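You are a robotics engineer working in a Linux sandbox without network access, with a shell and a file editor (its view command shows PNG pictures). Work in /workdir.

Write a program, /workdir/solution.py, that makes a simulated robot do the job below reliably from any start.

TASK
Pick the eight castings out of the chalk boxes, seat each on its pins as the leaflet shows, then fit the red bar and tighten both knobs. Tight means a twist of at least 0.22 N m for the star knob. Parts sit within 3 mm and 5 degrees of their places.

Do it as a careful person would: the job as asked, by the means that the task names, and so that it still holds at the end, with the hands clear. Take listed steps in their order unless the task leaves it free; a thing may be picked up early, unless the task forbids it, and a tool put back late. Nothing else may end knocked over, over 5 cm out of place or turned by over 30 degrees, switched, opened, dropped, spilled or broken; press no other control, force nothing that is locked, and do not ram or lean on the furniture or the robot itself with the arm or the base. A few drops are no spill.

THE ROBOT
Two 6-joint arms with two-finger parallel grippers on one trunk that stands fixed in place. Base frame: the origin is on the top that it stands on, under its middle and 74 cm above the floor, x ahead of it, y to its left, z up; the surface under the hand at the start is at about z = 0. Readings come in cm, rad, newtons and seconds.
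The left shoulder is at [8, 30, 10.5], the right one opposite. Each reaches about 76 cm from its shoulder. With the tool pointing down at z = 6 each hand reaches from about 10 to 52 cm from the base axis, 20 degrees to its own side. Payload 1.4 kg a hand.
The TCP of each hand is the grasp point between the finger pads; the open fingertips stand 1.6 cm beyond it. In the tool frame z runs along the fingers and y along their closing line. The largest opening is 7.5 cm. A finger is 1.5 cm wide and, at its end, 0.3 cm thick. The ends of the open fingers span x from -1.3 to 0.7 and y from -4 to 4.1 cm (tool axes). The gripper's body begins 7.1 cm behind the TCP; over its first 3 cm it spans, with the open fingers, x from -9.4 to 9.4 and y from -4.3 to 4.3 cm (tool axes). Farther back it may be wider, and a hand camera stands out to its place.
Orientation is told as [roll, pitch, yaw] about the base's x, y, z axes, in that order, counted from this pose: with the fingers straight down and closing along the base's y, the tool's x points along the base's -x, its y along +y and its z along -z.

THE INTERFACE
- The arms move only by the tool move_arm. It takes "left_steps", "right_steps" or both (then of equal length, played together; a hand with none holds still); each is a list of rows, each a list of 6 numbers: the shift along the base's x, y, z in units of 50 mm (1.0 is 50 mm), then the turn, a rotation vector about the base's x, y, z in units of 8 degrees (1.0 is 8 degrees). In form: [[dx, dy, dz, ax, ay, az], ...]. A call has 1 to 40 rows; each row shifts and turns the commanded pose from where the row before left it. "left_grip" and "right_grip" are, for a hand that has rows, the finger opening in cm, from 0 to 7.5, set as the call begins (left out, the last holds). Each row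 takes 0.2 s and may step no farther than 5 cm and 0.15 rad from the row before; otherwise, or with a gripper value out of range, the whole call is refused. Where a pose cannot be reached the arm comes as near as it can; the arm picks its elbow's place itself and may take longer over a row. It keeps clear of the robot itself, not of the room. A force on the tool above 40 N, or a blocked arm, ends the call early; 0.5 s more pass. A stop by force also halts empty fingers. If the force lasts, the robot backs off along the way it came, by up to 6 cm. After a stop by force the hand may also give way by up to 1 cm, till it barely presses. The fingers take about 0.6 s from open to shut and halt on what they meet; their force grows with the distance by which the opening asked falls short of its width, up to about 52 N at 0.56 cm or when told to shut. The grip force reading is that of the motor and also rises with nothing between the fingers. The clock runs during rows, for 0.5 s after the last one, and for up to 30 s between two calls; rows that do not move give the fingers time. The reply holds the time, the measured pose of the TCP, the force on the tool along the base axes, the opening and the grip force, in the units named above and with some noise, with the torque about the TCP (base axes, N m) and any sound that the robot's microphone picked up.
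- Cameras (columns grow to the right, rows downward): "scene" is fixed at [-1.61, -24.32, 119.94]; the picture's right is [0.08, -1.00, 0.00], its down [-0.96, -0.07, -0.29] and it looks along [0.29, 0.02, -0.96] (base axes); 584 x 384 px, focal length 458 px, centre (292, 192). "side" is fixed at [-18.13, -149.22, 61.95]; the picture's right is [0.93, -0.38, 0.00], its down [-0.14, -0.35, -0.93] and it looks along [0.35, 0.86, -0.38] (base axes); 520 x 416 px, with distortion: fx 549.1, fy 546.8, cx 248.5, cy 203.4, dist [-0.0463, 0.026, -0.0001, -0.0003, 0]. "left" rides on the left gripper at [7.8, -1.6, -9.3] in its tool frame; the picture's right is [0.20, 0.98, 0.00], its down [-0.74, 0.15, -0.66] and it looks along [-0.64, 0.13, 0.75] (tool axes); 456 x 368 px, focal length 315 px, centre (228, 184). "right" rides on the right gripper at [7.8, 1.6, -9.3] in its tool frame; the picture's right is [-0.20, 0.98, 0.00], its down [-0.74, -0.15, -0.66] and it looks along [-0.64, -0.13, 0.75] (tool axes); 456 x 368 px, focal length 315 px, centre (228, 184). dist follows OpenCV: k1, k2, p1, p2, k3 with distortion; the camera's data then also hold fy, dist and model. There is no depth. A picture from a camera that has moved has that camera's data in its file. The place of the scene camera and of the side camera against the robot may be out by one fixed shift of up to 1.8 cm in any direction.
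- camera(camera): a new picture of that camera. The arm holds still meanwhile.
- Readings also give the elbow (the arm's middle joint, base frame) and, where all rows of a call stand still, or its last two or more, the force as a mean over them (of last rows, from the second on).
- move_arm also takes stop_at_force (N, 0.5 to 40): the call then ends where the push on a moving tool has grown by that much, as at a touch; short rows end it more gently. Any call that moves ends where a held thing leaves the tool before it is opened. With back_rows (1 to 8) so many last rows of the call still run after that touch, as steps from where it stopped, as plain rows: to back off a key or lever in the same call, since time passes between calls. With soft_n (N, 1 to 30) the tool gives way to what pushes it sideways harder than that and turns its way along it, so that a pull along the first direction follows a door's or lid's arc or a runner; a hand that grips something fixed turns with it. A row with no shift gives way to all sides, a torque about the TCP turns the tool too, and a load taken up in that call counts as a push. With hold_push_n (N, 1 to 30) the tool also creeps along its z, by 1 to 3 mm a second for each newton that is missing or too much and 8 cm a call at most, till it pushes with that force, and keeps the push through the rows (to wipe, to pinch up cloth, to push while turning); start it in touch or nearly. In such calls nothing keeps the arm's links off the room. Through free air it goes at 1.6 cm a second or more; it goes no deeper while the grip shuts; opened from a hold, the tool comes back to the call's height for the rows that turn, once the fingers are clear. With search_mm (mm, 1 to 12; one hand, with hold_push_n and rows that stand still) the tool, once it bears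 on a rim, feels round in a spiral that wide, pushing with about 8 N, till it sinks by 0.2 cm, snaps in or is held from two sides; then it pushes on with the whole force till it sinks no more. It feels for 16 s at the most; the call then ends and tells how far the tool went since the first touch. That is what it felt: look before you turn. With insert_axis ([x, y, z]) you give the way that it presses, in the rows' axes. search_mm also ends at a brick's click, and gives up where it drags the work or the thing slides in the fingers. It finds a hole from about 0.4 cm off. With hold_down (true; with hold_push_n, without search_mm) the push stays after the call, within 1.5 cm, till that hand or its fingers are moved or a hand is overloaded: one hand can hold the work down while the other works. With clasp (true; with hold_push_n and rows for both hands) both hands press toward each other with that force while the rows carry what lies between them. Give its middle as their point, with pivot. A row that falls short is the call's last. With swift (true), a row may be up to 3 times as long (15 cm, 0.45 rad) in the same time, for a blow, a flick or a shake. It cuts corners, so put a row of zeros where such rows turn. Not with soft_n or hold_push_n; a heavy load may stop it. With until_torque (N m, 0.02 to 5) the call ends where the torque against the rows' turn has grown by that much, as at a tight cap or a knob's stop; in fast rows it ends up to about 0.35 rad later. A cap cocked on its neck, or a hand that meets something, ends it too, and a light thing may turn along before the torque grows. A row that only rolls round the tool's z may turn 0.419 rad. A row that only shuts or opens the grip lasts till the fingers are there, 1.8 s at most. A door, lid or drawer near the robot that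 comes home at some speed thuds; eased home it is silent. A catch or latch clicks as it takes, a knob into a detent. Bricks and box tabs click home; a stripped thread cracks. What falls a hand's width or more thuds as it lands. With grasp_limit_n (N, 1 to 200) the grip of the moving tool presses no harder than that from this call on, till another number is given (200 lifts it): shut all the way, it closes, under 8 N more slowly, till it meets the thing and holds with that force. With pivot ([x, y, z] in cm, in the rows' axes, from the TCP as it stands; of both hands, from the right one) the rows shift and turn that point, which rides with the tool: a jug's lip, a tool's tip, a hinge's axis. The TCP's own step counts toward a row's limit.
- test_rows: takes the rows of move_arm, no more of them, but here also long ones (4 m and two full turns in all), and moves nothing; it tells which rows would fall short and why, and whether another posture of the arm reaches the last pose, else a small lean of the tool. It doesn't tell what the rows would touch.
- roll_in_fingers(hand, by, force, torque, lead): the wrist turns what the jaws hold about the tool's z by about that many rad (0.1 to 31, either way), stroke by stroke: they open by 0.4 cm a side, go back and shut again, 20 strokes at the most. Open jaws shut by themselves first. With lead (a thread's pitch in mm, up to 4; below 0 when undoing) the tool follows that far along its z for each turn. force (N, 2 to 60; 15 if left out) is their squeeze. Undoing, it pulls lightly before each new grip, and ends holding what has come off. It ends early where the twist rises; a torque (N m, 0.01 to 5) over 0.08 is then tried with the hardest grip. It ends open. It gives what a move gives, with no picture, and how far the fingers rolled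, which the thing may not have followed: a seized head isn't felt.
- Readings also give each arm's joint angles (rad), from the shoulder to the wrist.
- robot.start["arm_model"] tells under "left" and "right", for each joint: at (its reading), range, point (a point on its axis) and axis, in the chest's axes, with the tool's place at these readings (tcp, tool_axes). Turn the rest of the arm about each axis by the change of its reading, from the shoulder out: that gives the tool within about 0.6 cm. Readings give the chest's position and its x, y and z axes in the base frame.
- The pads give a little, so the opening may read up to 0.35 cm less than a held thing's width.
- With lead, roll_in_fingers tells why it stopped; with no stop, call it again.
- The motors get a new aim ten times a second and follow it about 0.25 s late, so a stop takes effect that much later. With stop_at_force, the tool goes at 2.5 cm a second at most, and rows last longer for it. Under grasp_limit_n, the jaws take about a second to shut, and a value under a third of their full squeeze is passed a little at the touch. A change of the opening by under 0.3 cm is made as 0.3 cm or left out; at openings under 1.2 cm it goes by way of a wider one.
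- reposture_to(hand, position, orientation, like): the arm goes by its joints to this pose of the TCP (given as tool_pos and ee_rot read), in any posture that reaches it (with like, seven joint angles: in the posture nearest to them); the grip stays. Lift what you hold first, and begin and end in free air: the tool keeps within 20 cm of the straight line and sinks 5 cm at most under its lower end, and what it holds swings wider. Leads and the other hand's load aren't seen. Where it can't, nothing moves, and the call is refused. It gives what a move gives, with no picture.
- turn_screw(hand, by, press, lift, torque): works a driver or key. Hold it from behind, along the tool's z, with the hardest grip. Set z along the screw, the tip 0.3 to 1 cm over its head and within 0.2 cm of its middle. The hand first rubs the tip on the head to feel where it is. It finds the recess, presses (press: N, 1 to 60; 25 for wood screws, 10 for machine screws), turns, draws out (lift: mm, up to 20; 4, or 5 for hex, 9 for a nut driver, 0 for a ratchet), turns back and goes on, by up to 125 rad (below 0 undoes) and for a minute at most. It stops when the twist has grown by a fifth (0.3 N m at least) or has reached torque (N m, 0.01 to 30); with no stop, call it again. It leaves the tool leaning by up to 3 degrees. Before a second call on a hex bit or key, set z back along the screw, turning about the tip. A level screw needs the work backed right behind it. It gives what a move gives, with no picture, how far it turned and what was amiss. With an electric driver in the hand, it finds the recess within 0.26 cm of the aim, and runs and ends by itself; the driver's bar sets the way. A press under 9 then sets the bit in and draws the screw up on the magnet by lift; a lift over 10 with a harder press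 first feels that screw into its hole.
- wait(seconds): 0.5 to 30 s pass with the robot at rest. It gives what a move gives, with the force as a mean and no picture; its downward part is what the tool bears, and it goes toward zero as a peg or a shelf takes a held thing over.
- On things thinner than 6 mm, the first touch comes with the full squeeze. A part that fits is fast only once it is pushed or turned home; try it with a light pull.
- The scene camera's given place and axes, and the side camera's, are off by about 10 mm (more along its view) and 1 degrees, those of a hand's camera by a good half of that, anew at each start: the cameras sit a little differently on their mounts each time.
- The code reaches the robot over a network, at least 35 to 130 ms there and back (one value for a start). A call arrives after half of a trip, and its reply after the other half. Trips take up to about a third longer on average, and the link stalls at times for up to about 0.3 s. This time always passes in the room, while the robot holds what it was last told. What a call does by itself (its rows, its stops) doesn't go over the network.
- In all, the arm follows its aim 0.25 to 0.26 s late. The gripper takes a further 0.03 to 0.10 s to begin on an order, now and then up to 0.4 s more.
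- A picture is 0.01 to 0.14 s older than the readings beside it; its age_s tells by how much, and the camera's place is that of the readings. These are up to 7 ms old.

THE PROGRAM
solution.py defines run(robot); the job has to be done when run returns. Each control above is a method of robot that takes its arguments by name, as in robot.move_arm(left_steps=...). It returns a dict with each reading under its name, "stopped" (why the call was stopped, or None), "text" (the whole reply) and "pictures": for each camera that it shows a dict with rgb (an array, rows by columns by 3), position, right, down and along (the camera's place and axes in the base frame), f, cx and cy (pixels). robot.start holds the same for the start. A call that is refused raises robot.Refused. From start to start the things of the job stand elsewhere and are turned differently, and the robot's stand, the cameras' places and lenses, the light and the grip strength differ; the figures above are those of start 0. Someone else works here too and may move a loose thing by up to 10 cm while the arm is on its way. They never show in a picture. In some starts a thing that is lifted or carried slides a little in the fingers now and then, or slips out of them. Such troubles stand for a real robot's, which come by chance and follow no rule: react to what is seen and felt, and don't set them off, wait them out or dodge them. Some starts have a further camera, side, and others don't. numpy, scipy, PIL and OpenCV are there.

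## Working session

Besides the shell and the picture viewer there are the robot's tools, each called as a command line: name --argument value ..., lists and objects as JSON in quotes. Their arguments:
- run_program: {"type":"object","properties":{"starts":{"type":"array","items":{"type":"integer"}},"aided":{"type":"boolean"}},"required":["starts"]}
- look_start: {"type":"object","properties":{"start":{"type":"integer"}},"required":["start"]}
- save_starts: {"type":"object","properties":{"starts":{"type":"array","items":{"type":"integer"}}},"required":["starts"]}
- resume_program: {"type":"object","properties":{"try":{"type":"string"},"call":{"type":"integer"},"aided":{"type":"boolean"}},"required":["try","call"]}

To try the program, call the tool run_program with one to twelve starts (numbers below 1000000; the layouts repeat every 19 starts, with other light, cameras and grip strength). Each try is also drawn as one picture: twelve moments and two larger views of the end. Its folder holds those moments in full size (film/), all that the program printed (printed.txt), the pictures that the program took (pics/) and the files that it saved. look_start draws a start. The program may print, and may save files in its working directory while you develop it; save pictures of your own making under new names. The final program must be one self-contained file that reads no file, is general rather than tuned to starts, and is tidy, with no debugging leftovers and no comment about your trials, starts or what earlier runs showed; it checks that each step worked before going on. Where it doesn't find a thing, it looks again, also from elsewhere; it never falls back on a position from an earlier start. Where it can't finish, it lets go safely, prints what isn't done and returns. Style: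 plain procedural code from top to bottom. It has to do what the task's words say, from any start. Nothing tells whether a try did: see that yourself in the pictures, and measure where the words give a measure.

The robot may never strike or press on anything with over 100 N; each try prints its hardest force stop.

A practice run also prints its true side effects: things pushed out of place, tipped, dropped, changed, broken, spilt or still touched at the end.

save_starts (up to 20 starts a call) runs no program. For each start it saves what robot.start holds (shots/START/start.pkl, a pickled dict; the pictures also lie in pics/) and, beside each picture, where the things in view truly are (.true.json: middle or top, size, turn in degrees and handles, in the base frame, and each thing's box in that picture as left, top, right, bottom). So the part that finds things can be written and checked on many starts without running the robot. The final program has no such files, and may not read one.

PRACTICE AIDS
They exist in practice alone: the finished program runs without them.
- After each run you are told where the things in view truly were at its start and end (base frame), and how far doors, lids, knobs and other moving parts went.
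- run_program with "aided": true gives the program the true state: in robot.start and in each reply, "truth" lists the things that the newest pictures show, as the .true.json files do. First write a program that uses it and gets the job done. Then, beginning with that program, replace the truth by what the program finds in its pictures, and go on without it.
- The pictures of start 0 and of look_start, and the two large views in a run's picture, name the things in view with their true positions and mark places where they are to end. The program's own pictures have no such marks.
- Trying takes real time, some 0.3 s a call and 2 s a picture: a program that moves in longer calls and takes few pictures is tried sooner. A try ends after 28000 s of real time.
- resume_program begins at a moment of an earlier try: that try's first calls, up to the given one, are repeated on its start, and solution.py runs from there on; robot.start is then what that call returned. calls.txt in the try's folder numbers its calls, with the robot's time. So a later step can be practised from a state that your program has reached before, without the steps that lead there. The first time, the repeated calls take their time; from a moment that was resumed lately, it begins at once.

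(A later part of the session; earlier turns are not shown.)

```bash
cd /workdir; cat src/82_right.py src/85_knob.py src/90_run.py
```

```text
# ---------------------------------------------------------------- setting a fallen thing upright

def all_round_grips(model):
    """The tool's poses on a thing from every side, across it or by its faces, with their widths and costs.

    Grips with the fingertips alone, far from the thing's middle, or by its thin edge are dear.
    """
    lines = [(flat(x, y, yaw, z), width) for x, y, z, yaw, width in model["lines"]]
    lines += [(shift(*xy.mean(0)) @ turn(x=way * np.pi / 2), np.nan) for xy, *_ in model["prisms"] for way in (-1, 1)]
    angles, shorts = np.reshape(np.meshgrid(np.arange(24) * 15 * DEG, [-0.3, 0.3, 1.0, TIP]), (2, -1))
    ways = hinge(1, angles) @ DOWN @ np.array([shift(z=-short) for short in shorts])
    depths, backs = np.array(FINGER_SECTIONS)[::-1, :2].T
    grips = []
    for line, width in lines:
        x, y, z = np.moveaxis(apply_each(inv(line @ ways), model["relief"][::5]), -1, 0)
        between = (z < TIP) & (x < 0.7) & (x > np.interp(z, depths, backs))
        low, high = np.where(between, y, 9).min(1), np.where(between, y, -9).max(1)
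        misfit = np.nan_to_num(abs(high - low - width))
        for k in np.flatnonzero(((z > -5.5) | (abs(x) > 11)).all(1) & (high > low) & (misfit < 0.4)):
            pose = line @ ways[k] @ shift(y=(low[k] + high[k]) / 2)
            lever = norm(apply(pose, (0, 0, 0.8)) - model["middle"])
            thin = np.isnan(width) and high[k] - low[k] < 1.7
            grips.append((pose, high[k] - low[k], 1.5 * (shorts[k] == TIP) + 0.5 * lever + 2.5 * thin + 3 * misfit[k]))
    return map(np.array, zip(*grips))


def release_poses(job, model, lying):
    """Ways to stand a thing on the table, with costs.

    From the cheap ones it tips onto its foot. Dearer ones bring it nearer to upright. The last keeps
    it as it lies, which is the safest way to get it out from among the jig's pins.
    """
    middle, foot, ways = model["middle"], model["hull"][model["hull"][:, 2] < 0.2], spokes(24)
    reaches = (foot - middle)[:, :2] @ ways.T
    poses, costs = [np.eye(4)], [0.0]
    for way, reach in zip(ways, reaches.max(0)):
        for tilt in np.array([12, 25, 36, 46, 58, 68, 80, 92, 102]) * DEG:
            falls_flat = (middle[2] * np.sin(tilt) * ways @ way < 0.72 * np.cos(tilt) * reaches.max(0)).all()
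            if falls_flat or tilt < tilt_of(lying) - 50 * DEG:
                poses.append(turn(-tilt * way[1], tilt * way[0]))
                costs.append(3 * tilt if falls_flat else 3 + 6 * tilt + 3 * reach)
    poses = np.array(poses + [lying])
    poses[:, :3, 3] -= apply_each(poses, middle[None])[:, 0]
    poses[:, 2, 3] -= apply_each(poses, model["hull"])[..., 2].min(1)
    return poses, np.array(costs + [30.0 if beside_jig(job, lying) else 4.0])


def plan_righting(job, side, name, tried):
    """How to take a fallen thing and where to let go of it, or None. The jaws may come askew and square it up."""
    model, lying = job["models"][name], job["places"][name]
    draw_maps(job, name)
    grips, widths, take = all_round_grips(model)
    skews = np.array([shift(z=0.8) @ turn(x, 0, z) @ shift(z=-0.8) for x, z in SKEWS])
    picks = np.argwhere((lying @ grips[:, None] @ skews)[..., 2, 2] < -0.6)
    grips, widths, take, skews = grips[picks[:, 0]], widths[picks[:, 0]], take[picks[:, 0]], skews[picks[:, 1]]
    poses, askew = lying @ grips @ skews, picks[:, 1] > 0
    take += reach_costs(job, side, poses, backed(poses, 4.0)) + 3 * (leeway(job, side, shift(z=5.0) @ poses) < 0)
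    take += room_costs(job, poses, widths + 1.2 + 0.5 * askew, 6) + 4 * (1 + poses[:, 2, 2]) + 5 * askew
    take += sum(4 * np.exp(-norm(grips - grip, axis=(1, 2)) ** 2) for grip in tried)
    stands, costs = release_poses(job, model, lying)
    pairs = []
    for k in np.argsort(take)[:600]:
        points, tools = hand_points(widths[k] + 1.6), stands @ grips[k]
        low = (apply_each(tools, points)[..., 2] - 0.8 * (points[:, 2] < -4.5)).min(1)
        total = np.where((low > 0.2) & (tools[:, 2, 2] < -0.25), take[k] + costs + 3 * (1 + tools[:, 2, 2]), np.inf)
        pairs += [(total[j], k, j) for j in np.argsort(total)[:2] if np.isfinite(total[j])]
    spots, best = free_spots(job, model), (np.inf, None)
    way = 0.03 * norm((spots - lying)[:, :2, 3], axis=1) + 0.1 * abs(norm(spots[:, :2, 3] - BASE[side], axis=1) - 36)
    for cost, k, j in sorted(pairs)[:80] * bool(len(spots)):
        tools = spots @ stands[j] @ grips[k]
        costs = cost + way + reach_costs(job, side, tools, backed(tools, 4.0))
        near = np.argsort(costs)[:60]
        costs = costs[near] + room_costs(job, tools[near], np.full(len(near), widths[k] + 2.5))
        if costs.min() < best[0]:
            best = costs.min(), dict(side=side, grip=grips[k], skew=skews[k], width=widths[k], cost=costs.min(),
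                                     stand=spots[near[costs.argmin()]] @ stands[j])
    return best[1]


def raise_hand(job, arm, rise):
    """Raises the hand straight up, or back along its fingers where that keeps it farther from its limits."""
    ways = np.array([[shift(z=z) @ tool_of(job, arm), backed(tool_of(job, arm), z)] for z in (rise / 3, rise)])
    slide(job, arm, ways[1, np.minimum(leeway(job, arm["side"], ways).min(0), 0.06).argmax()], 0.8)


def set_upright(job, name, plan):
    """Takes a thing as it lies, stands it on the table as planned, and lets it tip onto its foot."""
    model, lying, arm = job["models"][name], job["places"][name], job["arms"][plan["side"]]
    on_thing = plan["grip"] @ plan["skew"]
    open_hand(job, arm)
    draw_maps(job)
    over = room_above(job, lying @ on_thing, OPEN, apply(lying, model["hull"])[:, 2].max() + 0.5)
    if not travel(job, arm, backed(lying @ on_thing, over + 0.5)):
        return
    pic = evidence(job, look(job, arm), name, lying[:3, 3])
    lying = max((shift(*xy) @ lying for xy in grid_of((1.05, 0.15), (1.05, 0.15))),
                key=lambda T: agreement(job, model, [pic], T) - 30 * norm(T - lying))
    job["places"][name] = tool_of(job, arm) @ arm["mount"] @ inv(pic["pose"]) @ lying
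    set_fingers(job, arm, min(OPEN, plan["width"] + 1.6))
    slide(job, arm, backed(job["places"][name] @ on_thing, over), 0.8)
    if take(job, arm, name, on_thing, plan["width"], over):
        raise_hand(job, arm, 5.0)
        arm["held"] = plan["skew"] @ arm["held"]
        set_down(job, arm, plan["stand"])


def move_into_the_open(job, name, tried):
    """Takes a thing by the best grip not tried yet, from any side, and stands it on a free spot. False if none fits."""
    note_bare_table(job, scene_picture(job))
    plans = [plan for plan in (plan_righting(job, side, name, tried) for side in SIDES) if plan]
    if plans:
        plan = min(plans, key=lambda plan: plan["cost"])
        tried.append(plan["grip"])
        set_upright(job, name, plan)
    return bool(plans)


def recover(job, name, last, reach):
    """Looks for a thing in any attitude within reach of where it last was, and rights it.

    True once it lies upright on the table, or in its nest. One that seems to stand just where a
    close look has missed it may be propped on something, so it is moved as well.
    """
    model, tried = job["models"][name], []
    targets = [last[:2, 3] + offset for offset in ([(0, 0)] + list(reach * spokes(6)) * (reach > 0))]
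    for _ in range(14):
        target = np.r_[targets[0], 2.5]
        job["places"][name] = job["places"].get(name, last)
        draw_maps(job)
        views = {side: views_round(job, side, target, model["kind"] == "bar") for side in SIDES}
        side = min(SIDES, key=lambda side: views[side][0])
        arm = job["arms"][side]
        open_hand(job, arm)
        pics = [look(job, arm) for pose in views[side][1] if travel(job, arm, pose)]
        pics = [evidence(job, pic, name, target) for pic in pics]
        T = locate(job, model, pics, target) if len(pics) > 1 else None
        if T is None or not borne_out(job, model, pics, T):
            targets = targets[1:]
            if not targets:
                break
            continue
        job["places"][name], targets[0] = T, T[:2, 3]
        puzzling = not reach and not tried and norm((T - last)[:2, 3]) < 3.0
        if tilt_of(T) < 15 * DEG and beside_jig(job, T) and abs(T[2, 3]) < 1.0 and not puzzling:
            claim(job, name, levelled(T, 0.0))
            return True
        if tilt_of(T) < 10 * DEG and model["kind"] != "knob" and check_off(job, arm, name):
            return True
        if norm((T[:3, 3] - target)[:2]) < 5.0:
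            if not move_into_the_open(job, name, tried):
                break
            targets[0] = job["places"][name][:2, 3]
    return False


# ---------------------------------------------------------------- turning the knobs

def screw_poses(job, arm, foot, angles, pitch=0.0):
    """The tool's poses when it is turned clockwise by these angles about a knob whose foot is at this point."""
    poses = shift(*foot) @ hinge(2, yaw_of(thing_of(job, arm)) - angles)
    poses[:, 2, 3] -= pitch * angles / (2 * np.pi)
    return poses @ inv(arm["held"])


def turning_room(job, arm, foot, way):
    """How far the hand can turn about the knob: clockwise for way 1, else the other way."""
    angles = np.arange(0, 200, 5) * DEG
    free = leeway(job, arm["side"], screw_poses(job, arm, foot, way * angles)) > 0.04
    free[:free[:8].argmax() + 1] = True
    return angles[np.argmin(np.r_[free[1:], False])]


def stroke(job, arm, foot, angle, pace, pitch=0.0, **options):
    """Turns the hand clockwise about the knob, by pace a row."""
    poses = screw_poses(job, arm, foot, np.linspace(0, angle, int(abs(angle) / pace) + 2)[1:], pitch)
    return drive(job, arm, joints_for(job, arm["side"], poses), touching=True, **options)


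def start_thread(job, arm, above):
    """Presses the held knob lightly on its stud and turns it. True if a light pull then doesn't lift it."""
    pressed = shift(z=-HOVER - LEAD_IN - 0.25) @ above
    slide(job, arm, pressed @ inv(arm["held"]), 0.3, touching=True)
    angle = turning_room(job, arm, pressed[:3, 3], 1)
    stroke(job, arm, pressed[:3, 3], angle, 5 * DEG)
    tool = tool_of(job, arm)
    slide(job, arm, shift(z=0.9) @ tool, 0.4, touching=True)
    if arm["thing"] and tool_of(job, arm)[2, 3] < tool[2, 3] + 0.4:
        slide(job, arm, tool, 0.4, touching=True)
        return arm["thing"] is not None
    if arm["thing"] and slide(job, arm, shift(z=1.3) @ tool, 0.4):
        stroke(job, arm, thing_of(job, arm)[:3, 3], -angle, 7.5 * DEG)
    return False


def draw_tight(job, arm, foot):
    """Turns on in small steps. True once the knob resists with the twist asked for."""
    for pose in screw_poses(job, arm, foot, np.arange(1, 17) * 1.5 * DEG):
        if arm["twist"] <= TIGHT:
            drive(job, arm, joints_for(job, arm["side"], pose[None]), touching=True)
    return arm["twist"] > TIGHT


def wind_back(job, arm, model, foot):
    """Opens the fingers, turns the hand back by whole lobes, and shuts them. True if they hold the knob."""
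    set_fingers(job, arm, KNOB_OPENING)
    if not arm["in_step"]:
        get_in_step(job, arm)
    for lean in np.array([0, 8, 16]) * DEG:
        arm["held"] = inv(model["grips"][np.isclose(model["leans"], lean)][0])
        if turning_room(job, arm, foot, 1) + turning_room(job, arm, foot, -1) > 140 * DEG:
            break
    stroke(job, arm, foot, -(turning_room(job, arm, foot, -1) // (60 * DEG)) * 60 * DEG, 7.5 * DEG)
    settle(job, arm, screw_poses(job, arm, foot, np.zeros(1))[0], np.zeros((1, 3)), 0.3, 1)
    set_fingers(job, arm, 0.0)
    return 3.0 < arm["gap"] < 4.1


def reach_for_knob(job, arm, model, rise):
    """Brings the open hand down, by sight, round a knob that stands this far up its stud. Returns the knob's foot."""
    on_stud, grips = model["nest"] @ shift(z=rise), model["grips"][model["leans"] == 0]
    grip = grips[leeway(job, arm["side"], jig_of(job["belief"]) @ on_stud @ grips).argmax()]
    draw_maps(job)
    set_fingers(job, arm, KNOB_OPENING)
    if not travel(job, arm, backed(jig_of(job["belief"]) @ on_stud @ grip, 4.0)):
        return None
    knob = see_jig(job, look(job, arm)) @ on_stud
    slide(job, arm, backed(knob @ grip, 2.5), 0.8)
    return knob[:3, 3] if steer(job, arm, knob @ grip, KNOB_OPENING, 0.2) else None


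def tighten(job, arm):
    """Turns the started knob down stroke by stroke, slowly toward the end of its thread, till it is tight.

    After a missed hold the hand comes down on the knob anew, then the other hand does. A knob that
    neither finds on its stud has fallen.
    """
    model, foot = arm["thing"], thing_of(job, arm)[:3, 3]
    job["places"][model["name"]], arm["thing"] = thing_of(job, arm), None
    turns_left, felt = (model["entry"] - LEAD_IN) / PITCH, False
    for attempt, arm in enumerate((arm, arm, other_arm(job, arm), arm)):
        if attempt:
            foot = reach_for_knob(job, arm, model, max(turns_left, 0) * PITCH)
        while foot is not None and turns_left > -3 and wind_back(job, arm, model, foot):
            angle, before, felt = turning_room(job, arm, foot, 1), arm["q"][5], felt or attempt > 0
            if angle < 30 * DEG:
                break
            whole = stroke(job, arm, foot, angle, (7.5 if turns_left > 1.5 else 3.0) * DEG, PITCH, until_torque=0.3)
            turns = (angle if whole else max(before - arm["q"][5], 0.3)) / (2 * np.pi)
            turns_left, foot = turns_left - turns, foot - [0, 0, PITCH * turns]
            if (arm["twist"] > 0.25 or not whole) and draw_tight(job, arm, foot):
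                let_go(job, arm, KNOB_OPENING)
                if not check_off(job, arm, model["name"]):
                    job["stuck"].add(model["name"])
                return
        let_go(job, arm, KNOB_OPENING)
        if turns_left <= -3:
            break
    job["stuck" if felt or turns_left <= -3 else "fallen"].add(model["name"])


# ---------------------------------------------------------------- the job

def new_job(robot):
    models = [*map(casting_model, NESTS), bar_model(), knob_model("left knob", 1), knob_model("right knob", -1)]
    return {"robot": robot, "arms": {side: new_arm(robot.start, side) for side in SIDES},
            "models": {model["name"]: model for model in models},
            "outlines": jig_map(), "jig": jig_model(), "body": body_model(), "belief": np.zeros(len(DOUBT)),
            "doubt": np.diag(DOUBT ** 2), "scene fix": np.eye(4), "jig seen": False, "leaflet": None,
            "places": {}, "sure": set(), "done": set(), "fallen": set(), "stuck": set(), "dead ends": [],
            "bare": np.zeros(MAP[1], bool)}


def get_bearings(job):
    """Parks the arms, finds the jig and the leaflet, calibrates both arms, and surveys the table."""
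    draw_maps(job)
    for arm in job["arms"].values():
        drive(job, arm, joint_path(arm["q"], TUCKED + [arm["q"][0], 0, 0, 0, 0, 0], 5.0), rest=0)
    for posture in (AWAY, ASIDE, AWAY):
        for arm in job["arms"].values():
            park(job, arm, posture)
        pic = scene_picture(job)
        score, rough = spot_rectangle(pic, "blue", PLATE_HALF, PLATE_TOP)
        if score >= 0.2:
            break
    else:
        return False
    job["belief"][JIG_AT] = *rough[:2, 3], yaw_of(rough), PLATE_TOP
    job["jig seen"], job["leaflet"] = True, spot_leaflet(pic, rough)
    draw_maps(job)
    for side in sorted(SIDES, key=lambda side: -norm(rough[:2, 3] - BASE[side])):
        views = JIG_VIEWS if norm(rough[:2, 3] - BASE[side]) < 48 else JIG_VIEWS[:3]
        if not calibrate(job, job["arms"][side], views) and not calibrate(job, job["arms"][side], JIG_VIEWS[::-1]):
            return False
    job["scene fix"] = shift(*(jig_of(job["belief"]) - rough)[:2, 3])
    pic["pose"] = job["scene fix"] @ pic["given"]
    job["leaflet"] = spot_leaflet(pic, jig_of(job["belief"]))
    survey(job, pic)
    return True


def install(job, name, last_round):
    """Gets one thing into its place on the jig, starting over from a new look after each mishap.

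    A thing that is too hemmed in for its usual grips waits till the last round, and is then taken by any grip.
    """
    model, tried = job["models"][name], []
    for _ in range(12):
        if name in job["fallen"]:
            recover(job, name, job["places"][name], 18.0)
            job["fallen"].discard(name)
        if name in job["done"] | job["stuck"] or not find(job, name):
            return
        plan = plan_move(job, name) or plan_move(job, name, LEAST_SPARE)
        if plan is None:
            if last_round and move_into_the_open(job, name, tried):
                continue
            return
        arm, origin = job["arms"][plan["side"]], levelled(job["places"][name], 0.0)
        arm["barred"] = False
        if not pick(job, arm, name, plan["grip"], plan["spare"]):
            note_setback(job, name, plan)
        elif plan["spot"] is not None:
            set_down(job, arm, plan["spot"])
        elif not seat(job, arm, plan["turn"]):
            if arm["thing"]:
                note_setback(job, name, plan)
                set_down(job, arm, origin)
        elif model["kind"] == "knob":
            tighten(job, arm)
        else:
            let_go(job, arm, arm["gap"] + (1.1 if model["kind"] == "casting" else SPARE))
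            if not check_off(job, arm, name):
                job["fallen"].add(name)
        if arm["gap"] < 0.5:
            let_go(job, arm, 0.0)


def load_jig(job):
    """The leaflet's steps in their order. A thing that fails is tried again after the others."""
    for step in (list(NESTS), ["red bar"], ["left knob", "right knob"]):
        for last_round in (False, True):
            for name in step:
                install(job, name, last_round)
        if not job["done"].issuperset(step):
            return


def clear_away(job):
    """Lays down whatever a hand still holds, and parks the arms."""
    draw_maps(job)
    for arm in job["arms"].values():
        if arm["thing"]:
            spots = free_spots(job, arm["thing"])
            spots = spots[leeway(job, arm["side"], spots @ inv(arm["held"])) > 0]
            here = thing_of(job, arm)
            set_down(job, arm, min(spots, key=lambda spot: norm(spot - here), default=levelled(here, 0.0)))
        park(job, arm, ASIDE)


def run(robot):
    job = new_job(robot)
    try:
        if get_bearings(job):
            load_jig(job)
    except (robot.Refused, cv2.error, ValueError) as error:
        print("Stopped:", error)
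    clear_away(job)
    left = [name for name in job["models"] if name not in job["done"]]
    print("Not done: " + ", ".join(left) if left else "Done: castings seated, bar fitted, both knobs tight.")
```

```bash
cd /workdir; cat src/40_find.py; cat hooks.py
```

```text
# ---------------------------------------------------------------- finding things in a picture

def yellow_lines(pic):
    """The pixels along the middle of thin yellow lines."""
    rgb = np.log(pic["colour"] + 30)
    yellow = cv2.GaussianBlur((rgb[..., 0] + rgb[..., 1]) / 2 - rgb[..., 2], (0, 0), 1.3)
    gy, gx = np.gradient(yellow)
    gxy, gxx = np.gradient(gx)
    gyy = np.gradient(gy, axis=0)
    curve = (gxx + gyy) / 2 - np.hypot((gxx - gyy) / 2, gxy)
    angle = 0.5 * np.arctan2(2 * gxy, gxx - gyy) + np.pi / 2
    nx, ny = np.cos(angle), np.sin(angle)
    step = -(gx * nx + gy * ny) / np.minimum(curve, -1e-6)
    around = cv2.blur(pic["shade"], (9, 9))
    line = (curve < -0.014) & (abs(step) < 0.6) & (pic["shade"] > around) & (pic["red"] < 0.25) & (pic["hidden"] == 0)
    rows, columns = np.nonzero(line)
    return np.c_[columns + 0.5 + (step * nx)[line], rows + 0.5 + (step * ny)[line]]


def off_outline(outlines, xy):
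    cells = (xy + np.add(PLATE_HALF, 2)) / JIG_CELL
    return map_coordinates(outlines, np.moveaxis(cells, -1, 0), order=1, mode="nearest")


def fit_jig(pic, outlines, prior, spread):
    """The jig's pose that lays its outlines on the picture's yellow lines, and how many points agree."""
    pixels = yellow_lines(pic)
    xy, depth = on_plane(pic, inv(prior) @ pic["pose"], pixels, 0.0)
    near = (abs(xy) < np.add(PLATE_HALF, 0.8)).all(1)
    pixels, xy, scale = pixels[near], xy[near], pic["f"] / depth[near]
    if len(pixels) < 60:
        return dict(count=0, match=0.0)
    shifts = grid_of((0.8, 0.2), (0.8, 0.2))
    score = np.exp(-(off_outline(outlines, xy[::1 + len(xy) // 400] - shifts[:, None]) / 0.25) ** 2).mean(1)

    def errors(v):
        camera = inv(prior @ twist(v * spread)) @ pic["pose"]
        return off_outline(outlines, on_plane(pic, camera, pixels, 0.0)[0]) * scale

    v = np.r_[0, 0, 0, shifts[score.argmax()], 0] / spread
    for soft in (6, 3, 1.5, 0.7):
        v, covariance = solve(errors, v, 3, soft)
    agree = abs(errors(v)) < 0.8
    return dict(pose=prior @ twist(v * spread), covariance=covariance * np.outer(spread, spread),
                count=agree.sum(), match=agree.mean())


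def search_jig(pic, outlines, guesses):
    """Like fit_jig, from the best few of many guessed poses, each of which may be off sideways by 9 cm."""
    pixels, cell, margin, found = yellow_lines(pic), 5 * JIG_CELL, 36, []
    closeness = np.exp(-(outlines[::5, ::5] / 0.3) ** 2).astype(np.float32)
    for guess in guesses:
        xy = on_plane(pic, inv(guess) @ pic["pose"], pixels, 0.0)[0]
        cells = np.rint((xy + np.add(PLATE_HALF, 2)) / cell).astype(int) + margin
        counts = np.zeros(np.add(closeness.shape, 2 * margin), np.float32)
        np.add.at(counts, tuple(cells[((cells >= 0) & (cells < counts.shape)).all(1)].T), 1)
        _, score, _, (column, row) = cv2.minMaxLoc(cv2.matchTemplate(counts, closeness, cv2.TM_CCORR))
        found.append((score, guess @ shift((row - margin) * cell, (column - margin) * cell)))
    spread = np.array([0.06] * 3 + [3.0, 3.0, 1.5])
    fits = [fit_jig(pic, outlines, pose, spread) for _, pose in sorted(found, key=lambda entry: -entry[0])[:8]]
    return max(fits, key=lambda fit: fit["count"] * fit["match"])


def top_view(pic, channel, corner, size, cell, z):
    """A channel resampled on the plane at height z, rows along x and columns along y."""
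    x, y = (corner[i] + cell * np.arange(int(size[i] / cell)) for i in (0, 1))
    points = at_height(np.stack(np.meshgrid(x, y, indexing="ij"), -1), z)
    pixels = project(pic, np.eye(4), points)
    return sample(pic[channel], pixels), in_sight(pic, pixels)


def peaks(image, floor, apart, most):
    """The highest local maxima, as (row, column)."""
    top = (image >= cv2.dilate(image, np.ones((apart, apart), np.uint8))) & (image > floor)
    return np.argwhere(top)[np.argsort(-image[top])[:most]]


def ring_response(view, visible, radius, bore, cell):
    """How much each place of a top view looks like a bright boss with a dark bore."""
    reach = int((radius + 0.45) / cell)
    r = np.hypot(*np.mgrid[-reach:reach + 1, -reach:reach + 1]) * cell
    zones = [r < bore, (r > bore + 0.08) & (r < radius - 0.05), (r > radius + 0.08) & (r < radius + 0.45)]
    hole, face, rim = (cv2.filter2D(view, -1, (zone / zone.sum()).astype(np.float32)) for zone in zones)
    quarters = []
    for way in spokes(4):
        zone = zones[1] & (np.tensordot(way, np.mgrid[-reach:reach + 1, -reach:reach + 1], 1) * cell > 0.6 * r)
        quarters.append(cv2.filter2D(view, -1, (zone / zone.sum()).astype(np.float32)))
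    return np.where(visible, np.minimum(np.min(quarters, 0) - hole, 2 * (face - rim) + 0.1), 0).astype(np.float32)


def casting_template(model, blur):
    """Points on and around a casting, with the shade expected there."""
    xy = grid_of((7.0, 0.2), (5.0, 0.2))
    outside = outline_distance(model, xy)
    r = norm(xy[:, None] - model["bosses"][:, :2], axis=2)

    def smooth(values, width):
        return cv2.GaussianBlur(values.reshape(71, -1).astype(np.float32), (0, 0), width / 0.2).ravel()

    def within(radii):
        return np.clip((radii - r).max(1) / 0.2 + 0.5, 0, 1)

    value = np.where(outside < -0.1, 0.15, -0.6 * smooth(outside < 0, 0.8))
    value += within(model["bosses"][:, 2] - 0.05) * (0.5 - value)
    value += within(model["bosses"][:, 3]) * (-0.7 - value)
    z = np.select([within(model["bosses"][:, 2] + 0.3) > 0, outside < 0], [CASTING_HEIGHT, WEB_HEIGHT], 0.7)
    return at_height(xy, z)[outside < 0.6], smooth(value, blur)[outside < 0.6]


def likeness(pic, template, poses):
    """The correlation of the picture with a template at each pose, less for what is out of sight."""
    points, value = template
    pixels = project(pic, np.eye(4), apply_each(poses, points))
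    weight = in_sight(pic, pixels).astype(np.float32)
    count = weight.sum(1, keepdims=True) + 1e-6
    seen = sample(pic["shade"], pixels)
    seen = (seen - (seen * weight).sum(1, keepdims=True) / count) * weight
    value = (value - (value * weight).sum(1, keepdims=True) / count) * weight
    spread = ((seen ** 2).sum(1) + 0.05 ** 2 * count[:, 0]) * ((value ** 2).sum(1) + 1e-6)
    return (seen * value).sum(1) / np.sqrt(spread) * np.sqrt(weight.mean(1))


def spot_castings(pic, models, corner, size, cell):
    """Likely places of these castings on the table within an area: (likeness, name, pose), best first."""
    view, visible = top_view(pic, "shade", corner, size, cell, CASTING_HEIGHT)
    rings = {(r, bore): ring_response(view, visible, r, bore, cell)
             for r, bore in {tuple(b[2:]) for model in models for b in model["bosses"]}}
    loose = {key: cv2.dilate(image, np.ones((3, 3), np.uint8)) for key, image in rings.items()}
    angles = np.arange(180) * 2 * DEG
    turns = np.array([turn(z=angle)[:2, :2] for angle in angles])
    blur = max(0.08, 0.6 * pic["pose"][2, 3] / pic["f"])
    found = []
    for model in models:
        bosses, template, tried = model["bosses"], casting_template(model, blur), []
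        for anchor in bosses[:2]:
            spots = corner + cell * peaks(rings[tuple(anchor[2:])], 0.03, int(1.2 / cell) | 1, 60)
            places = spots[:, None, None] + np.einsum("aij,bj->abi", turns, bosses[:, :2] - anchor[:2])
            for spot, place in zip(spots, places):
                cells = (place - corner)[..., ::-1] / cell + 0.5
                fit = np.mean([np.tanh(sample(loose[tuple(b[2:])], cells[None, :, i])[0] / 0.2)
                               for i, b in enumerate(bosses)], 0)
                tried += [(fit[a], flat(*spot, angles[a]) @ shift(*-anchor[:2]))
                          for a, _ in peaks(fit[:, None], 0.1, 9, 3)]
        poses = np.array([T for _, T in sorted(tried, key=lambda entry: -entry[0])[:60]]).reshape(-1, 4, 4)
        if not len(poses):
            continue
        for T in poses[np.argsort(-likeness(pic, template, poses))[:6]]:
            for step in (0.2, 0.1, 0.1):
                options = T @ np.array([flat(x * step, y * step, a * step / 4) for x, y, a in grid_of(*[(1, 1)] * 3)])
                scores = likeness(pic, template, options)
                T = options[scores.argmax()]
            found.append((scores.max(), model["name"], T))
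    return sorted(found, key=lambda entry: -entry[0])


def spot_rectangle(pic, channel, half, z):
    """The place on the table of a rectangle that stands out in this channel: (likeness, pose)."""
    view, visible = top_view(pic, channel, *TABLE, 0.5, z)
    view = np.where(visible, np.clip((view - np.median(view[visible])) / 0.3, 0, 1), 0.3).astype(np.float32)
    reach = np.ceil(np.hypot(*half) + 3)
    xy = grid_of((reach, 0.5), (reach, 0.5))
    best = (0.0, np.eye(4))
    for angle in np.arange(-90, 90, 2) * DEG:
        outside = (abs(xy @ turn(z=angle)[:2, :2]) - half).max(1).reshape(int(4 * reach + 1), -1)
        inner, rim = outside < 0, (outside > 0.5) & (outside < 3)
        response = cv2.filter2D(view, -1, (inner / inner.sum() - rim / rim.sum()).astype(np.float32))
        if response.max() > best[0]:
            cell = np.unravel_index(response.argmax(), response.shape)
            best = (response.max(), flat(*(TABLE[0] + 0.5 * np.array(cell)), angle))
    return best


def spot_knobs(pic, corner, size, cell):
    """Likely places of knobs within an area, as discs darker and less green than the table: (likeness, pose)."""
    pic = dict(pic, knob=pic["shade"] - 3 * pic["mauve"])
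    view, visible = top_view(pic, "knob", corner, size, cell, KNOB_HEIGHT - 0.5)
    if not visible.any():
        return []
    view -= np.median(view[visible])
    reach, found = int(3.6 / cell), []
    offsets = np.mgrid[-reach:reach + 1, -reach:reach + 1] * cell
    r = np.hypot(*offsets)
    inner, outer = [], []
    for way in spokes(6):
        sector = np.tensordot(way, offsets, 1) >= 0.8 * r
        for means, zone in ((inner, sector & (r < 1.5)), (outer, sector & (r > 2.6) & (r < 3.6))):
            means.append(cv2.filter2D(view, -1, (zone / zone.sum()).astype(np.float32)))
    around = np.median(outer, 0)
    contrast = np.minimum(around - np.max(inner, 0), 0.4) - (np.sort(abs(outer - around), 0)[3] + abs(around)) / 2
    visible[[0, 1, 2, -3, -2, -1]] = visible[:, [0, 1, 2, -3, -2, -1]] = False
    contrast = np.where(visible, cv2.blur(contrast, (3, 3)), 0).astype(np.float32)
    for spot in map(tuple, peaks(contrast, 0.1, int(4 / cell) | 1, 16)):
        dark = view < 0.4 * around[spot] + 0.6 * np.mean(inner, 0)[spot]
        labels = cv2.connectedComponents(dark.astype(np.uint8))[1]
        alone = (labels == labels[spot]).sum() * cell ** 2 < 25
        found.append(((3.0 if alone else 0.8) * contrast[spot], flat(*(corner + cell * np.array(spot)), 0.0)))
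    return found


def spot_leaflet(pic, jig):
    """The ends of the foot of the leaflet's stand: the near edge of the white area beyond the jig."""
    corner, cell = jig[:2, 3] + [8, -50], 0.25
    view, visible = top_view(pic, "shade", corner, (36, 100), cell, 0.0)
    table = np.median(top_view(pic, "shade", corner - [25, 0], (25, 100), 1.0, 0.0)[0])
    white = cv2.morphologyEx((visible & (view > table + 0.25)).astype(np.uint8), cv2.MORPH_CLOSE, np.ones((5, 5)))
    count, labels, stats, _ = cv2.connectedComponentsWithStats(white)
    if count < 2 or stats[1:, cv2.CC_STAT_AREA].max() * cell ** 2 < 100:
        return None
    area = labels == 1 + stats[1:, cv2.CC_STAT_AREA].argmax()
    columns = np.flatnonzero(area.any(0))
    front = corner + cell * np.c_[area.argmax(0)[columns], columns]
    lines = [(slope, x) for slope in np.arange(-0.5, 0.5, 0.01) for x in front[::8] @ [1, -slope]]
    on_line = max((abs(front @ [1, -slope] - x) < 0.5 for slope, x in lines), key=np.sum)
    return front[on_line][[0, -1]]
# development only: wraps the functions of sol.py with tracing
import pickle as _pk, time as _tm, os as _os, traceback as _tb
np.set_printoptions(precision=2,suppress=True,linewidth=200)
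_S=dict(n=0,t=0.,pic=0,depth=0,calls=0,job=None)
_os.makedirs('d',exist_ok=True)
_out=open('log.txt','w')
def _p(*a): print('%4d %6.1f'%(_S['calls'],_S['t']),'  '*_S['depth']+' '.join(str(x) for x in a),flush=True,file=_out)
def _fmt(x):
    if isinstance(x,np.ndarray) and x.shape==(4,4): return '<%.2f %.2f %.2f yaw %.1f tilt %.1f>'%(*x[:3,3],yaw_of(x if x[2,2]>0 else x@DOWN)/DEG,tilt_of(x if x[2,2]>0 else x@DOWN)/DEG)
    if isinstance(x,dict):
        if 'robot' in x or 'shade' in x: return ''
        if 'command' in x: return x['side']
        if 'relief' in x: return x['name']
        return '{'+' '.join('%s=%s'%(k,_fmt(v)) for k,v in x.items() if k not in('covariance','good'))+'}'
    if isinstance(x,(float,np.floating)): return '%.2f'%x
    if isinstance(x,list): return ''
    if isinstance(x,tuple): return '('+' '.join(_fmt(v) for v in x)+')'
    if isinstance(x,np.ndarray): return str(x).replace('\n','') if x.size<12 else ''
    return str(x)
def _trace(name,enter=True):
    f=globals().get(name)
    if f is None: return
    def g(*a,**k):
        if enter: _p(name,*[_fmt(x) for x in a]); _S['depth']+=1
        try: r=f(*a,**k)
        finally:
            if enter: _S['depth']-=1
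        if r is not None or not enter: _p('=>' if enter else name,_fmt(r))
        return r
    globals()[name]=g
class _Robot:
    def __init__(s,r): s.r=r; s.start=r.start; s.Refused=r.Refused
    def __getattr__(s,n):
        f=getattr(s.r,n)
        def g(**k):
            r=f(**k); _S['calls']+=1
            if 'time_s' in r: _S['t']=r['time_s']
            if r.get('stopped'): _p('STOPPED',r['stopped'])
            if n not in('move_arm','camera'): _p(n)
            elif n=='move_arm':
                ex=[l for l in r['text'].split('\n') if l and not l.startswith(('left_','right_','time_s','chest','left joints','right joints','stops so far'))]
                if ex: _p('TEXT',' | '.join(ex)[:400])
            _S['last']=r
            if 'truth' in r and n=='camera': _S['truth']=r['truth']
            return r
        return g
_drive=drive
def drive(job,arm,path,rest=2,touching=False,**k):
    q0=arm['q'].copy(); r=_drive(job,arm,path,rest,touching,**k); s=arm['side']
    e=tool_of(job,arm)[:3,3]-pose_at(job['belief'],s,path[-1])[:3,3]
    _p('drive',s[0],len(path),'err',e,'dq',np.degrees(arm['q']-path[-1]),'F',_S['last'][s+'_wrist_force'],'Mz',_S['last'][s+'_torque'][2],'gap',arm['gap'])
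    _S.setdefault('moves',[]).append((s,q0,np.array(path),arm['q'].copy(),arm['command'].copy(),touching))
    return r
_look=look
def look(job,arm):
    p=_look(job,arm); _S['pic']+=1; p['n']=_S['pic']; _p('look #%d'%p['n'],_fmt(p['tool']))
    _pk.dump({k:v for k,v in p.items() if k not in('colour','shade','red','blue','hidden')}|dict(belief=job['belief'].copy(),mount=arm['mount'],places=dict(job['places']),call=_S['calls']),open('d/%03d.pkl'%p['n'],'wb'))
    return p
_scene=scene_picture
def scene_picture(job):
    p=_scene(job); _S['pic']+=1; p['n']=_S['pic']; _p('scene #%d'%p['n'])
    _pk.dump({k:v for k,v in p.items() if k not in('colour','shade','red','blue')}|dict(belief=job['belief'].copy()),open('d/%03d.pkl'%p['n'],'wb'))
    return p
_mn=match_near
def match_near(pic,model,T,*a,**k):
    f=_mn(pic,model,T,*a,**k); d=untwist(inv(T)@f['pose'])
    if f['match']>.5 or a[0]!=.25:
        _p('match',_fmt(model),'%.2f seen %.2f'%(f['match'],f['seen']),'d',np.degrees(d[:3]),d[3:])
    with open('d/fits.pkl','ab') as o: _pk.dump((pic.get('n'),model['name'],inv(pic['pose'])@T,inv(pic['pose'])@f['pose'],f['match']),o)
    return f
_learn=learn
def learn(job,pic,place,fit):
    d=untwist(inv(place(job['belief']))@fit['pose']); r=_learn(job,pic,place,fit)
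    if place is jig_of: _p('jig n',fit['count'],'%.2f'%fit['match'],np.degrees(d[:3]),d[3:])
    return r
_sv=survey
def survey(job,pic):
    _sv(job,pic); _p('survey',{n:_fmt(T) for n,T in job['places'].items() if n not in job['sure']},'leaflet',_fmt(job['leaflet']))
_cal=calibrate
def calibrate(job,arm,n):
    r=_cal(job,arm,n); _p('calibrated',r,job['belief'][:4],np.degrees(job['belief'][ARM_AT[arm['side']]]),untwist(inv(arm['given_mount'])@arm['mount'])); return r
_pm=plan_move
def plan_move(job,name,*a,**k):
    r=_pm(job,name,*a,**k); m=job['models'][name]
    _p('plan',name,_fmt(job['places'][name]),_fmt(r),'' if r is None else 'lean %d cost %.1f'%(m['leans'][r['grip']]/DEG,m['costs'][r['grip']])); return r
_sf=set_fingers
def set_fingers(job,arm,opening,*a,**k):
    _sf(job,arm,opening,*a,**k); _p('fingers %.1f'%opening,'gap',arm['gap'],'force',_S['last'][arm['side']+'_grasp_force'])
_TN={'far steering arm':'left-hand steering arm','far hub carrier':'right-hand hub carrier','drop link':'drop link','far caliper bracket':'right-hand caliper bracket','near caliper bracket':'left-hand caliper bracket','wishbone':'wishbone','near steering arm':'right-hand steering arm','near hub carrier':'left-hand hub carrier','bar':'keeper bar','red bar':'keeper bar','knob':'star knob','left knob':'star knob','right knob':'star knob'}
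def _true(m): return ' '.join('%s y%d t%d'%(t['centre'],t['yaw'],t['tilt']) for t in _S.get('truth',[]) if t['name']==_TN[m['name']])
_ch=check_hold
def check_hold(job,arm,pic):
    h=arm['held']; r=_ch(job,arm,pic); d=untwist(arm['held']@inv(h)); _p('hold',r,np.degrees(d[:3]),d[3:],'TRUE',_true(arm['thing'])); return r
_ip=check_off
def check_off(job,arm,name):
    r=_ip(job,arm,name); _p('TRUE',_true(job['models'][name])); return r
_lc=locate
def locate(job,model,pics,target):
    r=_lc(job,model,pics,target); _p('pics',pics[0].get('n'),'found',borne_out(job,model,pics,r),apply(r,(model['relief'].max(0)+model['relief'].min(0))/2),int(tilt_of(r)/DEG),'TRUE',_true(model))
    with open('d/located.pkl','ab') as o: _pk.dump(dict(name=model['name'],pics=[p.get('n') for p in pics],T=r,target=target,places=dict(job['places']),done=set(job['done']),belief=job['belief'].copy(),leaflet=job['leaflet'],bare=job['bare'].copy(),truth=_S.get('truth'),call=_S['calls']),o)
    return r
def _checkpoint(name):
    f=globals().get(name)
    if f is None: return
    def g(job,*a,**k):
        _pk.dump({x:v for x,v in job.items() if x not in('robot','models','outlines','jig','body','close map','wide map')},open('d/job_%d.pkl'%_S['calls'],'wb'))
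        _p('CHECKPOINT',name,*[_fmt(x) for x in a]); return f(job,*a,**k)
    globals()[name]=g
for _n in ('find','pick','seat','set_down','line_up','recognise','lower','start_thread','draw_tight','check_bar_end','view_bar_end','check_off','tighten','note_setback','take','let_go','recover','set_upright','locate','plan_righting'): _trace(_n)
for _n in ('load_casting','install'): _checkpoint(_n)
def resumed(robot,path):
    job=new_job.__wrapped__(robot,path) if hasattr(new_job,'__wrapped__') else None
    return job
def load_job(robot,path):
    saved=_pk.load(open(path,'rb')); global new_arm
    keep=new_arm; new_arm=lambda start,side: saved['arms'][side]
    job=new_job(robot); new_arm=keep; job.update(saved); [(a.setdefault('in_step',True),a.setdefault('barred',False)) for a in job['arms'].values()]; draw_maps(job); _S['calls']=int(path.split('_')[-1][:-4]); return job
_run=run
def run(robot):
    t=_tm.time()
    try: (globals().get('experiment') or _run)(_Robot(robot))
    except Exception: print(_tb.format_exc()[-700:]); _p(_tb.format_exc())
    _pk.dump(_S.get('moves'),open('d/moves.pkl','wb')); _p('END real',round(_tm.time()-t),'cpu',round(_tm.process_time()))
    _out.close()
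```

```bash
cd /workdir; grep -n "" runs/032_start292/log.txt | sed -n '1,400p' | grep -E "CHECKPOINT|plan |pick|TEXT|STOPPED|drive|setback|fingers" | cut -c1-260 | sed -n '30,110p'
```

```text
82:  42  146.6   drive r 3 err [-0.19 -0.2   0.55] dq [ 0.16 -0.83 -0.59  1.67  0.13 -0.32] F [-1.6, -1.7, 7.9] Mz -0.06 gap 1.59
84:  43  148.4     fingers 3.6 gap 3.58 force 0.0
85:  44  150.8     drive r 6 err [ 0.06 -0.07  0.06] dq [-0.16  0.09 -0.21  0.35  0.07  0.45] F [0.5, 0.1, -1.8] Mz -0.02 gap 3.58
87:  44  150.8   plan far steering arm <12.81 -6.21 0.64 yaw -135.1 tilt 0.3> {side=left grip=4 spot=None turn=0.00 spare=2.00} lean 8 cost 0.2
88:  45  156.8   drive r 23 err [ 0.02 -0.07  0.06] dq [-0.03  0.32 -0.46  0.28  0.04  0.05] F [-1.0, 3.6, -2.8] Mz -0.05 gap 3.58
89:  47  167.0   drive l 23 err [-0.39 -0.11 -0.08] dq [-0.2   0.26 -0.26  0.12 -0.9   0.34] F [-1.3, 5.5, -1.1] Mz 0.07 gap 7.5
107:  48  167.0 plan far steering arm <12.69 -6.24 0.20 yaw -135.8 tilt 0.0> {side=left grip=4 spot=None turn=0.00 spare=2.00} lean 8 cost 0.2
108:  48  167.0 pick  left far steering arm 4 2.00
109:  49  170.2   drive l 5 err [ 0.1  -0.16 -0.22] dq [-0.2   0.46 -0.15 -0.26  0.57 -0.52] F [1.1, -4.8, 1.0] Mz 0.05 gap 7.5
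112:  51  172.2   drive l 3 err [ 0.01 -0.01  0.05] dq [ 0.04 -0.15  0.11 -0.11 -0.12 -0.13] F [0.8, -0.6, 1.0] Mz -0.05 gap 7.5
115:  53  173.4   fingers 3.7 gap 3.7 force 0.1
117:  54  175.2     drive l 3 err [-0.1  -0.01  0.02] dq [-0.11 -0.28  0.36 -0.36 -0.06  0.11] F [1.3, 0.5, 2.8] Mz -0.01 gap 3.7
118:  55  176.2     fingers 0.0 gap 1.59 force 52.9
120:  56  178.4   drive l 5 err [ 0.09  0.22 -0.15] dq [ 0.23  0.01  0.35  0.05 -0.09  0.04] F [0.7, -0.1, -3.3] Mz 0.03 gap 1.59
123:  57  184.0   drive l 21 err [ 0.21 -0.19  0.49] dq [-0.14 -0.13 -0.95  0.4  -0.03  0.05] F [-2.6, 0.8, -2.5] Mz -0.01 gap 1.59
129:  59  186.2     drive l 4 err [-0.21  0.01 -0.01] dq [-0.16 -0.21  0.34  0.12  0.14  0.09] F [1.0, -0.8, 1.1] Mz -0.06 gap 1.59
130:  60  187.6     drive l 1 err [-0.01 -0.08 -0.01] dq [-0.04 -0.07  0.13 -0.16 -0.16  0.18] F [-2.9, 0.5, -0.7] Mz 0.0 gap 1.59
137:  62  190.0     drive l 5 err [-0.05 -0.13 -0.11] dq [-0.16  0.29 -0.17  0.09 -0.15 -0.2 ] F [0.6, 0.5, 0.2] Mz -0.03 gap 1.59
138:  63  191.8     drive l 3 err [ 0.03  0.   -0.06] dq [ 0.13  0.26 -0.23  0.14 -0.27 -0.21] F [-0.1, -1.2, 1.6] Mz -0.09 gap 1.59
139:  64  193.6     drive l 3 err [-0.08 -0.14  0.05] dq [-0.14  0.13 -0.29  0.33 -0.27 -0.23] F [-0.2, 0.0, 4.8] Mz -0.04 gap 1.59
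143:  65  194.8   fingers 2.7 gap 2.68 force 0.1
144:  66  197.2   drive l 6 err [-0.16  0.08 -0.11] dq [ 0.05 -0.    0.29  0.11 -0.05 -0.03] F [0.0, 1.7, -2.1] Mz -0.03 gap 2.68
146:  67  198.2   fingers 7.5 gap 7.5 force 0.1
152:  68  198.2 CHECKPOINT install far hub carrier False
154:  68  198.2   plan far hub carrier <14.78 15.10 0.00 yaw -152.0 tilt 0.0> {side=left grip=6 spot=None turn=0.00 spare=2.00} lean 24 cost 0.8
155:  70  208.7   drive l 23 err [ 0.04 -0.01  0.25] dq [ 0.02 -0.48 -0.27  0.21  0.08  0.14] F [2.3, -0.9, 0.2] Mz 0.08 gap 7.5
169:  71  208.7 plan far hub carrier <15.20 14.99 0.08 yaw -153.9 tilt 0.0> {side=left grip=5 spot=None turn=0.00 spare=2.00} lean 16 cost 0.2
170:  71  208.7 pick  left far hub carrier 5 2.00
171:  72  212.0   drive l 6 err [-0.01 -0.04 -0.05] dq [-0.28  0.4  -0.16  0.04  0.18  0.11] F [-1.5, -0.2, 2.6] Mz 0.06 gap 7.5
174:  74  213.8   drive l 2 err [-0.1   0.06  0.01] dq [-0.04 -0.36  0.22  0.08 -0.08 -0.28] F [-1.1, -1.3, -2.6] Mz 0.03 gap 7.5
176:  74  213.8 note_setback  far hub carrier {side=left grip=5 spot=None turn=0.00 spare=2.00}
178:  74  213.8   plan far hub carrier <15.20 14.99 0.08 yaw -153.9 tilt 0.0> {side=left grip=104 spot=None turn=0.00 spare=2.00} lean 8 cost 1.0
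179:  75  216.8   drive l 8 err [ 0.09 -0.08  0.04] dq [ 0.26 -0.25  0.04 -0.32 -0.09 -0.13] F [0.2, 0.5, -1.4] Mz -0.02 gap 7.5
189:  77  218.7   fingers 7.5 gap 7.48 force 0.0
190:  78  224.1   drive l 21 err [-0.48  0.16 -0.13] dq [ 0.26  0.61 -0.3   0.6   1.21 -0.2 ] F [-0.7, -2.9, -1.8] Mz -0.04 gap 7.5
191:  79  229.9   drive r 23 err [ 0.12 -0.04  0.03] dq [-0.07 -0.06  0.    0.03  0.04  1.22] F [0.4, -3.6, -2.3] Mz 0.06 gap 7.48
204:  81  229.9 plan far hub carrier <6.76 15.29 0.19 yaw -151.1 tilt 0.0> {side=left grip=104 spot=None turn=0.00 spare=2.00} lean 8 cost 1.0
205:  81  229.9 pick  left far hub carrier 104 2.00
206:  82  237.4   drive r 23 err [ 0.1  -0.05 -0.03] dq [-0.05  0.05  0.04 -0.22  0.03 -1.1 ] F [2.6, -3.1, 1.5] Mz -0.06 gap 7.48
207:  83  242.6   TEXT left hand out of reach, approached as far as the arm can: row 23 (row 23: the arm would meet the robot's body; short by 0.4 cm and 0.017 rad)
208:  83  242.6   drive l 25 err [ 3.76 -0.71  1.33] dq [12.59  2.22 -4.31  1.15  0.6  -0.69] F [1.7, -1.0, 1.2] Mz -0.03 gap 7.5
210:  83  242.6 note_setback  far hub carrier {side=left grip=104 spot=None turn=0.00 spare=2.00}
212:  83  242.6   plan far hub carrier <6.76 15.29 0.19 yaw -151.1 tilt 0.0> {side=left grip=85 spot=None turn=0.00 spare=2.00} lean 16 cost 0.6
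213:  84  246.4   drive l 8 err [-0.28 -0.18 -0.26] dq [ 0.82  0.08  0.26 -0.9  -1.6  -0.07] F [0.6, -3.0, 1.1] Mz 0.05 gap 7.5
232:  88  248.0 plan far hub carrier <7.06 15.21 0.12 yaw -151.7 tilt 0.0> {side=left grip=85 spot=None turn=0.00 spare=2.00} lean 16 cost 0.6
233:  88  248.0 pick  left far hub carrier 85 2.00
234:  89  251.8   TEXT left hand out of reach, approached as far as the arm can: row 8 (row 8: the arm would meet the robot's body; short by 0.9 cm and 0.052 rad)
235:  89  251.8   drive l 8 err [ 0.35 -0.84  1.18] dq [-2.63  0.59 -3.07  0.53  2.83  5.08] F [-0.4, -2.6, 1.3] Mz 0.06 gap 7.5
237:  89  251.8 note_setback  far hub carrier {side=left grip=85 spot=None turn=0.00 spare=2.00}
239:  89  251.8   plan far hub carrier <7.06 15.21 0.12 yaw -151.7 tilt 0.0> {side=left grip=3 spot=None turn=0.00 spare=2.00} lean 0 cost 0.1
240:  90  254.5   drive l 7 err [-0.12 -0.17 -0.12] dq [ 0.42 -1.2   0.73 -0.99 -0.8  -1.19] F [0.6, -0.1, -2.4] Mz -0.03 gap 7.5
258:  94  256.2 plan far hub carrier <6.93 15.22 0.08 yaw -151.6 tilt 0.0> {side=left grip=55 spot=<16.00 -3.00 0.00 yaw 105.0 tilt 0.0> turn=0.00 spare=2.00} lean 16 cost 0.2
259:  94  256.2 pick  left far hub carrier 55 2.00
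260:  95  263.6   TEXT left hand out of reach, approached as far as the arm can: row 26 (row 26: the arm would meet the robot's body; short by 0.3 cm and 0.087 rad)
261:  95  263.6   drive l 27 err [-0.34 -0.09  1.23] dq [ -0.03   1.92  -3.86   0.9   -1.28 -16.52] F [-0.1, -2.1, 2.2] Mz -0.04 gap 7.5
263:  95  263.6 note_setback  far hub carrier {side=left grip=55 spot=<16.00 -3.00 0.00 yaw 105.0 tilt 0.0> turn=0.00 spare=2.00}
265:  95  263.6   plan far hub carrier <6.93 15.22 0.08 yaw -151.6 tilt 0.0> {side=left grip=3 spot=None turn=0.00 spare=2.00} lean 0 cost 0.1
266:  96  270.1   drive l 25 err [ 0.45  0.07 -0.28] dq [ 2.47  1.33 -0.13  0.03 -0.61 -0.71] F [0.7, -3.6, 2.2] Mz 0.03 gap 7.5
284: 100  271.7 plan far hub carrier <7.02 15.33 0.06 yaw -151.7 tilt 0.0> {side=left grip=131 spot=<22.00 33.00 0.00 yaw -45.0 tilt 0.0> turn=0.00 spare=2.00} lean -16 cost 2.2
285: 100  271.7 pick  left far hub carrier 131 2.00
286: 101  281.7   TEXT left hand out of reach, approached as far as the arm can: row 38 (row 38: the arm would meet the robot's body; short by 0.3 cm and 0.017 rad)
287: 101  281.7   drive l 22 err [ 0.29 -0.3   0.25] dq [-0.23  0.07 -1.03  0.31  0.59  0.21] F [0.5, -0.9, 0.8] Mz -0.08 gap 7.5
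289: 101  281.7 note_setback  far hub carrier {side=left grip=131 spot=<22.00 33.00 0.00 yaw -45.0 tilt 0.0> turn=0.00 spare=2.00}
291: 101  281.7   plan far hub carrier <7.02 15.33 0.06 yaw -151.7 tilt 0.0> {side=left grip=3 spot=None turn=0.00 spare=2.00} lean 0 cost 0.1
292: 102  289.5   drive l 21 err [-0.02  0.06 -0.29] dq [-1.17  1.57  0.09 -0.33  1.09  2.96] F [0.4, -2.3, 1.5] Mz 0.02 gap 7.5
311: 106  291.1 plan far hub carrier <7.09 15.30 0.05 yaw -151.8 tilt 0.0> {side=right grip=93 spot=<25.00 -27.00 0.00 yaw -45.0 tilt 0.0> turn=0.00 spare=2.00} lean 0 cost 0.5
312: 106  291.1 pick  right far hub carrier 93 2.00
313: 107  299.2   drive l 26 err [-0.47  0.16  0.18] dq [ 0.01 -0.1  -0.02  0.09  1.68  0.05] F [-0.6, -2.5, -1.5] Mz -0.02 gap 7.5
314: 108  305.3   TEXT right hand out of reach, approached as far as the arm can: row 27 (row 27: the arm would meet the robot's body; short by 1.4 cm and 0.017 rad)
315: 108  305.3   drive r 27 err [ 1.73 -0.32  0.32] dq [-2.29 -1.11  1.15 -0.75  0.02  1.81] F [-1.2, -5.5, -1.5] Mz -0.01 gap 7.48
317: 108  305.3 note_setback  far hub carrier {side=right grip=93 spot=<25.00 -27.00 0.00 yaw -45.0 tilt 0.0> turn=0.00 spare=2.00}
319: 108  305.3   plan far hub carrier <7.09 15.30 0.05 yaw -151.8 tilt 0.0> {side=left grip=3 spot=None turn=0.00 spare=2.00} lean 0 cost 0.1
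320: 109  311.7   drive r 24 err [ 0.53  0.98 -0.41] dq [ 1.89 -2.66  3.76 -2.03 -0.71 -3.29] F [1.9, -1.9, 1.8] Mz -0.02 gap 7.48
322: 112  319.6   drive l 25 err [-0.06  0.51  0.08] dq [ 0.04 -0.49  0.04  1.16 -0.39  0.04] F [2.0, -2.0, 2.2] Mz 0.01 gap 7.5
340: 114  319.6 plan far hub carrier <6.94 15.33 0.04 yaw -151.8 tilt 0.0> {side=left grip=3 spot=None turn=0.00 spare=2.00} lean 0 cost 0.1
341: 114  319.6 pick  left far hub carrier 3 2.00
342: 115  322.7   TEXT left hand out of reach, approached as far as the arm can: row 5 (row 5: the arm would meet the robot's body; short by 0.7 cm and 0.035 rad)
343: 115  322.7   drive l 6 err [0.63 0.52 1.34] dq [ 1.39 -2.56 -1.52  4.56 -0.27 -6.97] F [1.4, -0.3, 2.0] Mz -0.05 gap 7.5
345: 115  322.7 note_setback  far hub carrier {side=left grip=3 spot=None turn=0.00 spare=2.00}
347: 115  322.7   plan far hub carrier <6.94 15.33 0.04 yaw -151.8 tilt 0.0> {side=left grip=27 spot=None turn=0.00 spare=2.00} lean 32 cost 1.7
348: 116  325.3   drive l 6 err [ 0.04  0.06 -0.49] dq [-0.53 -0.27  1.34 -1.41  0.62  1.68] F [0.2, 0.5, -2.5] Mz 0.06 gap 7.5
```

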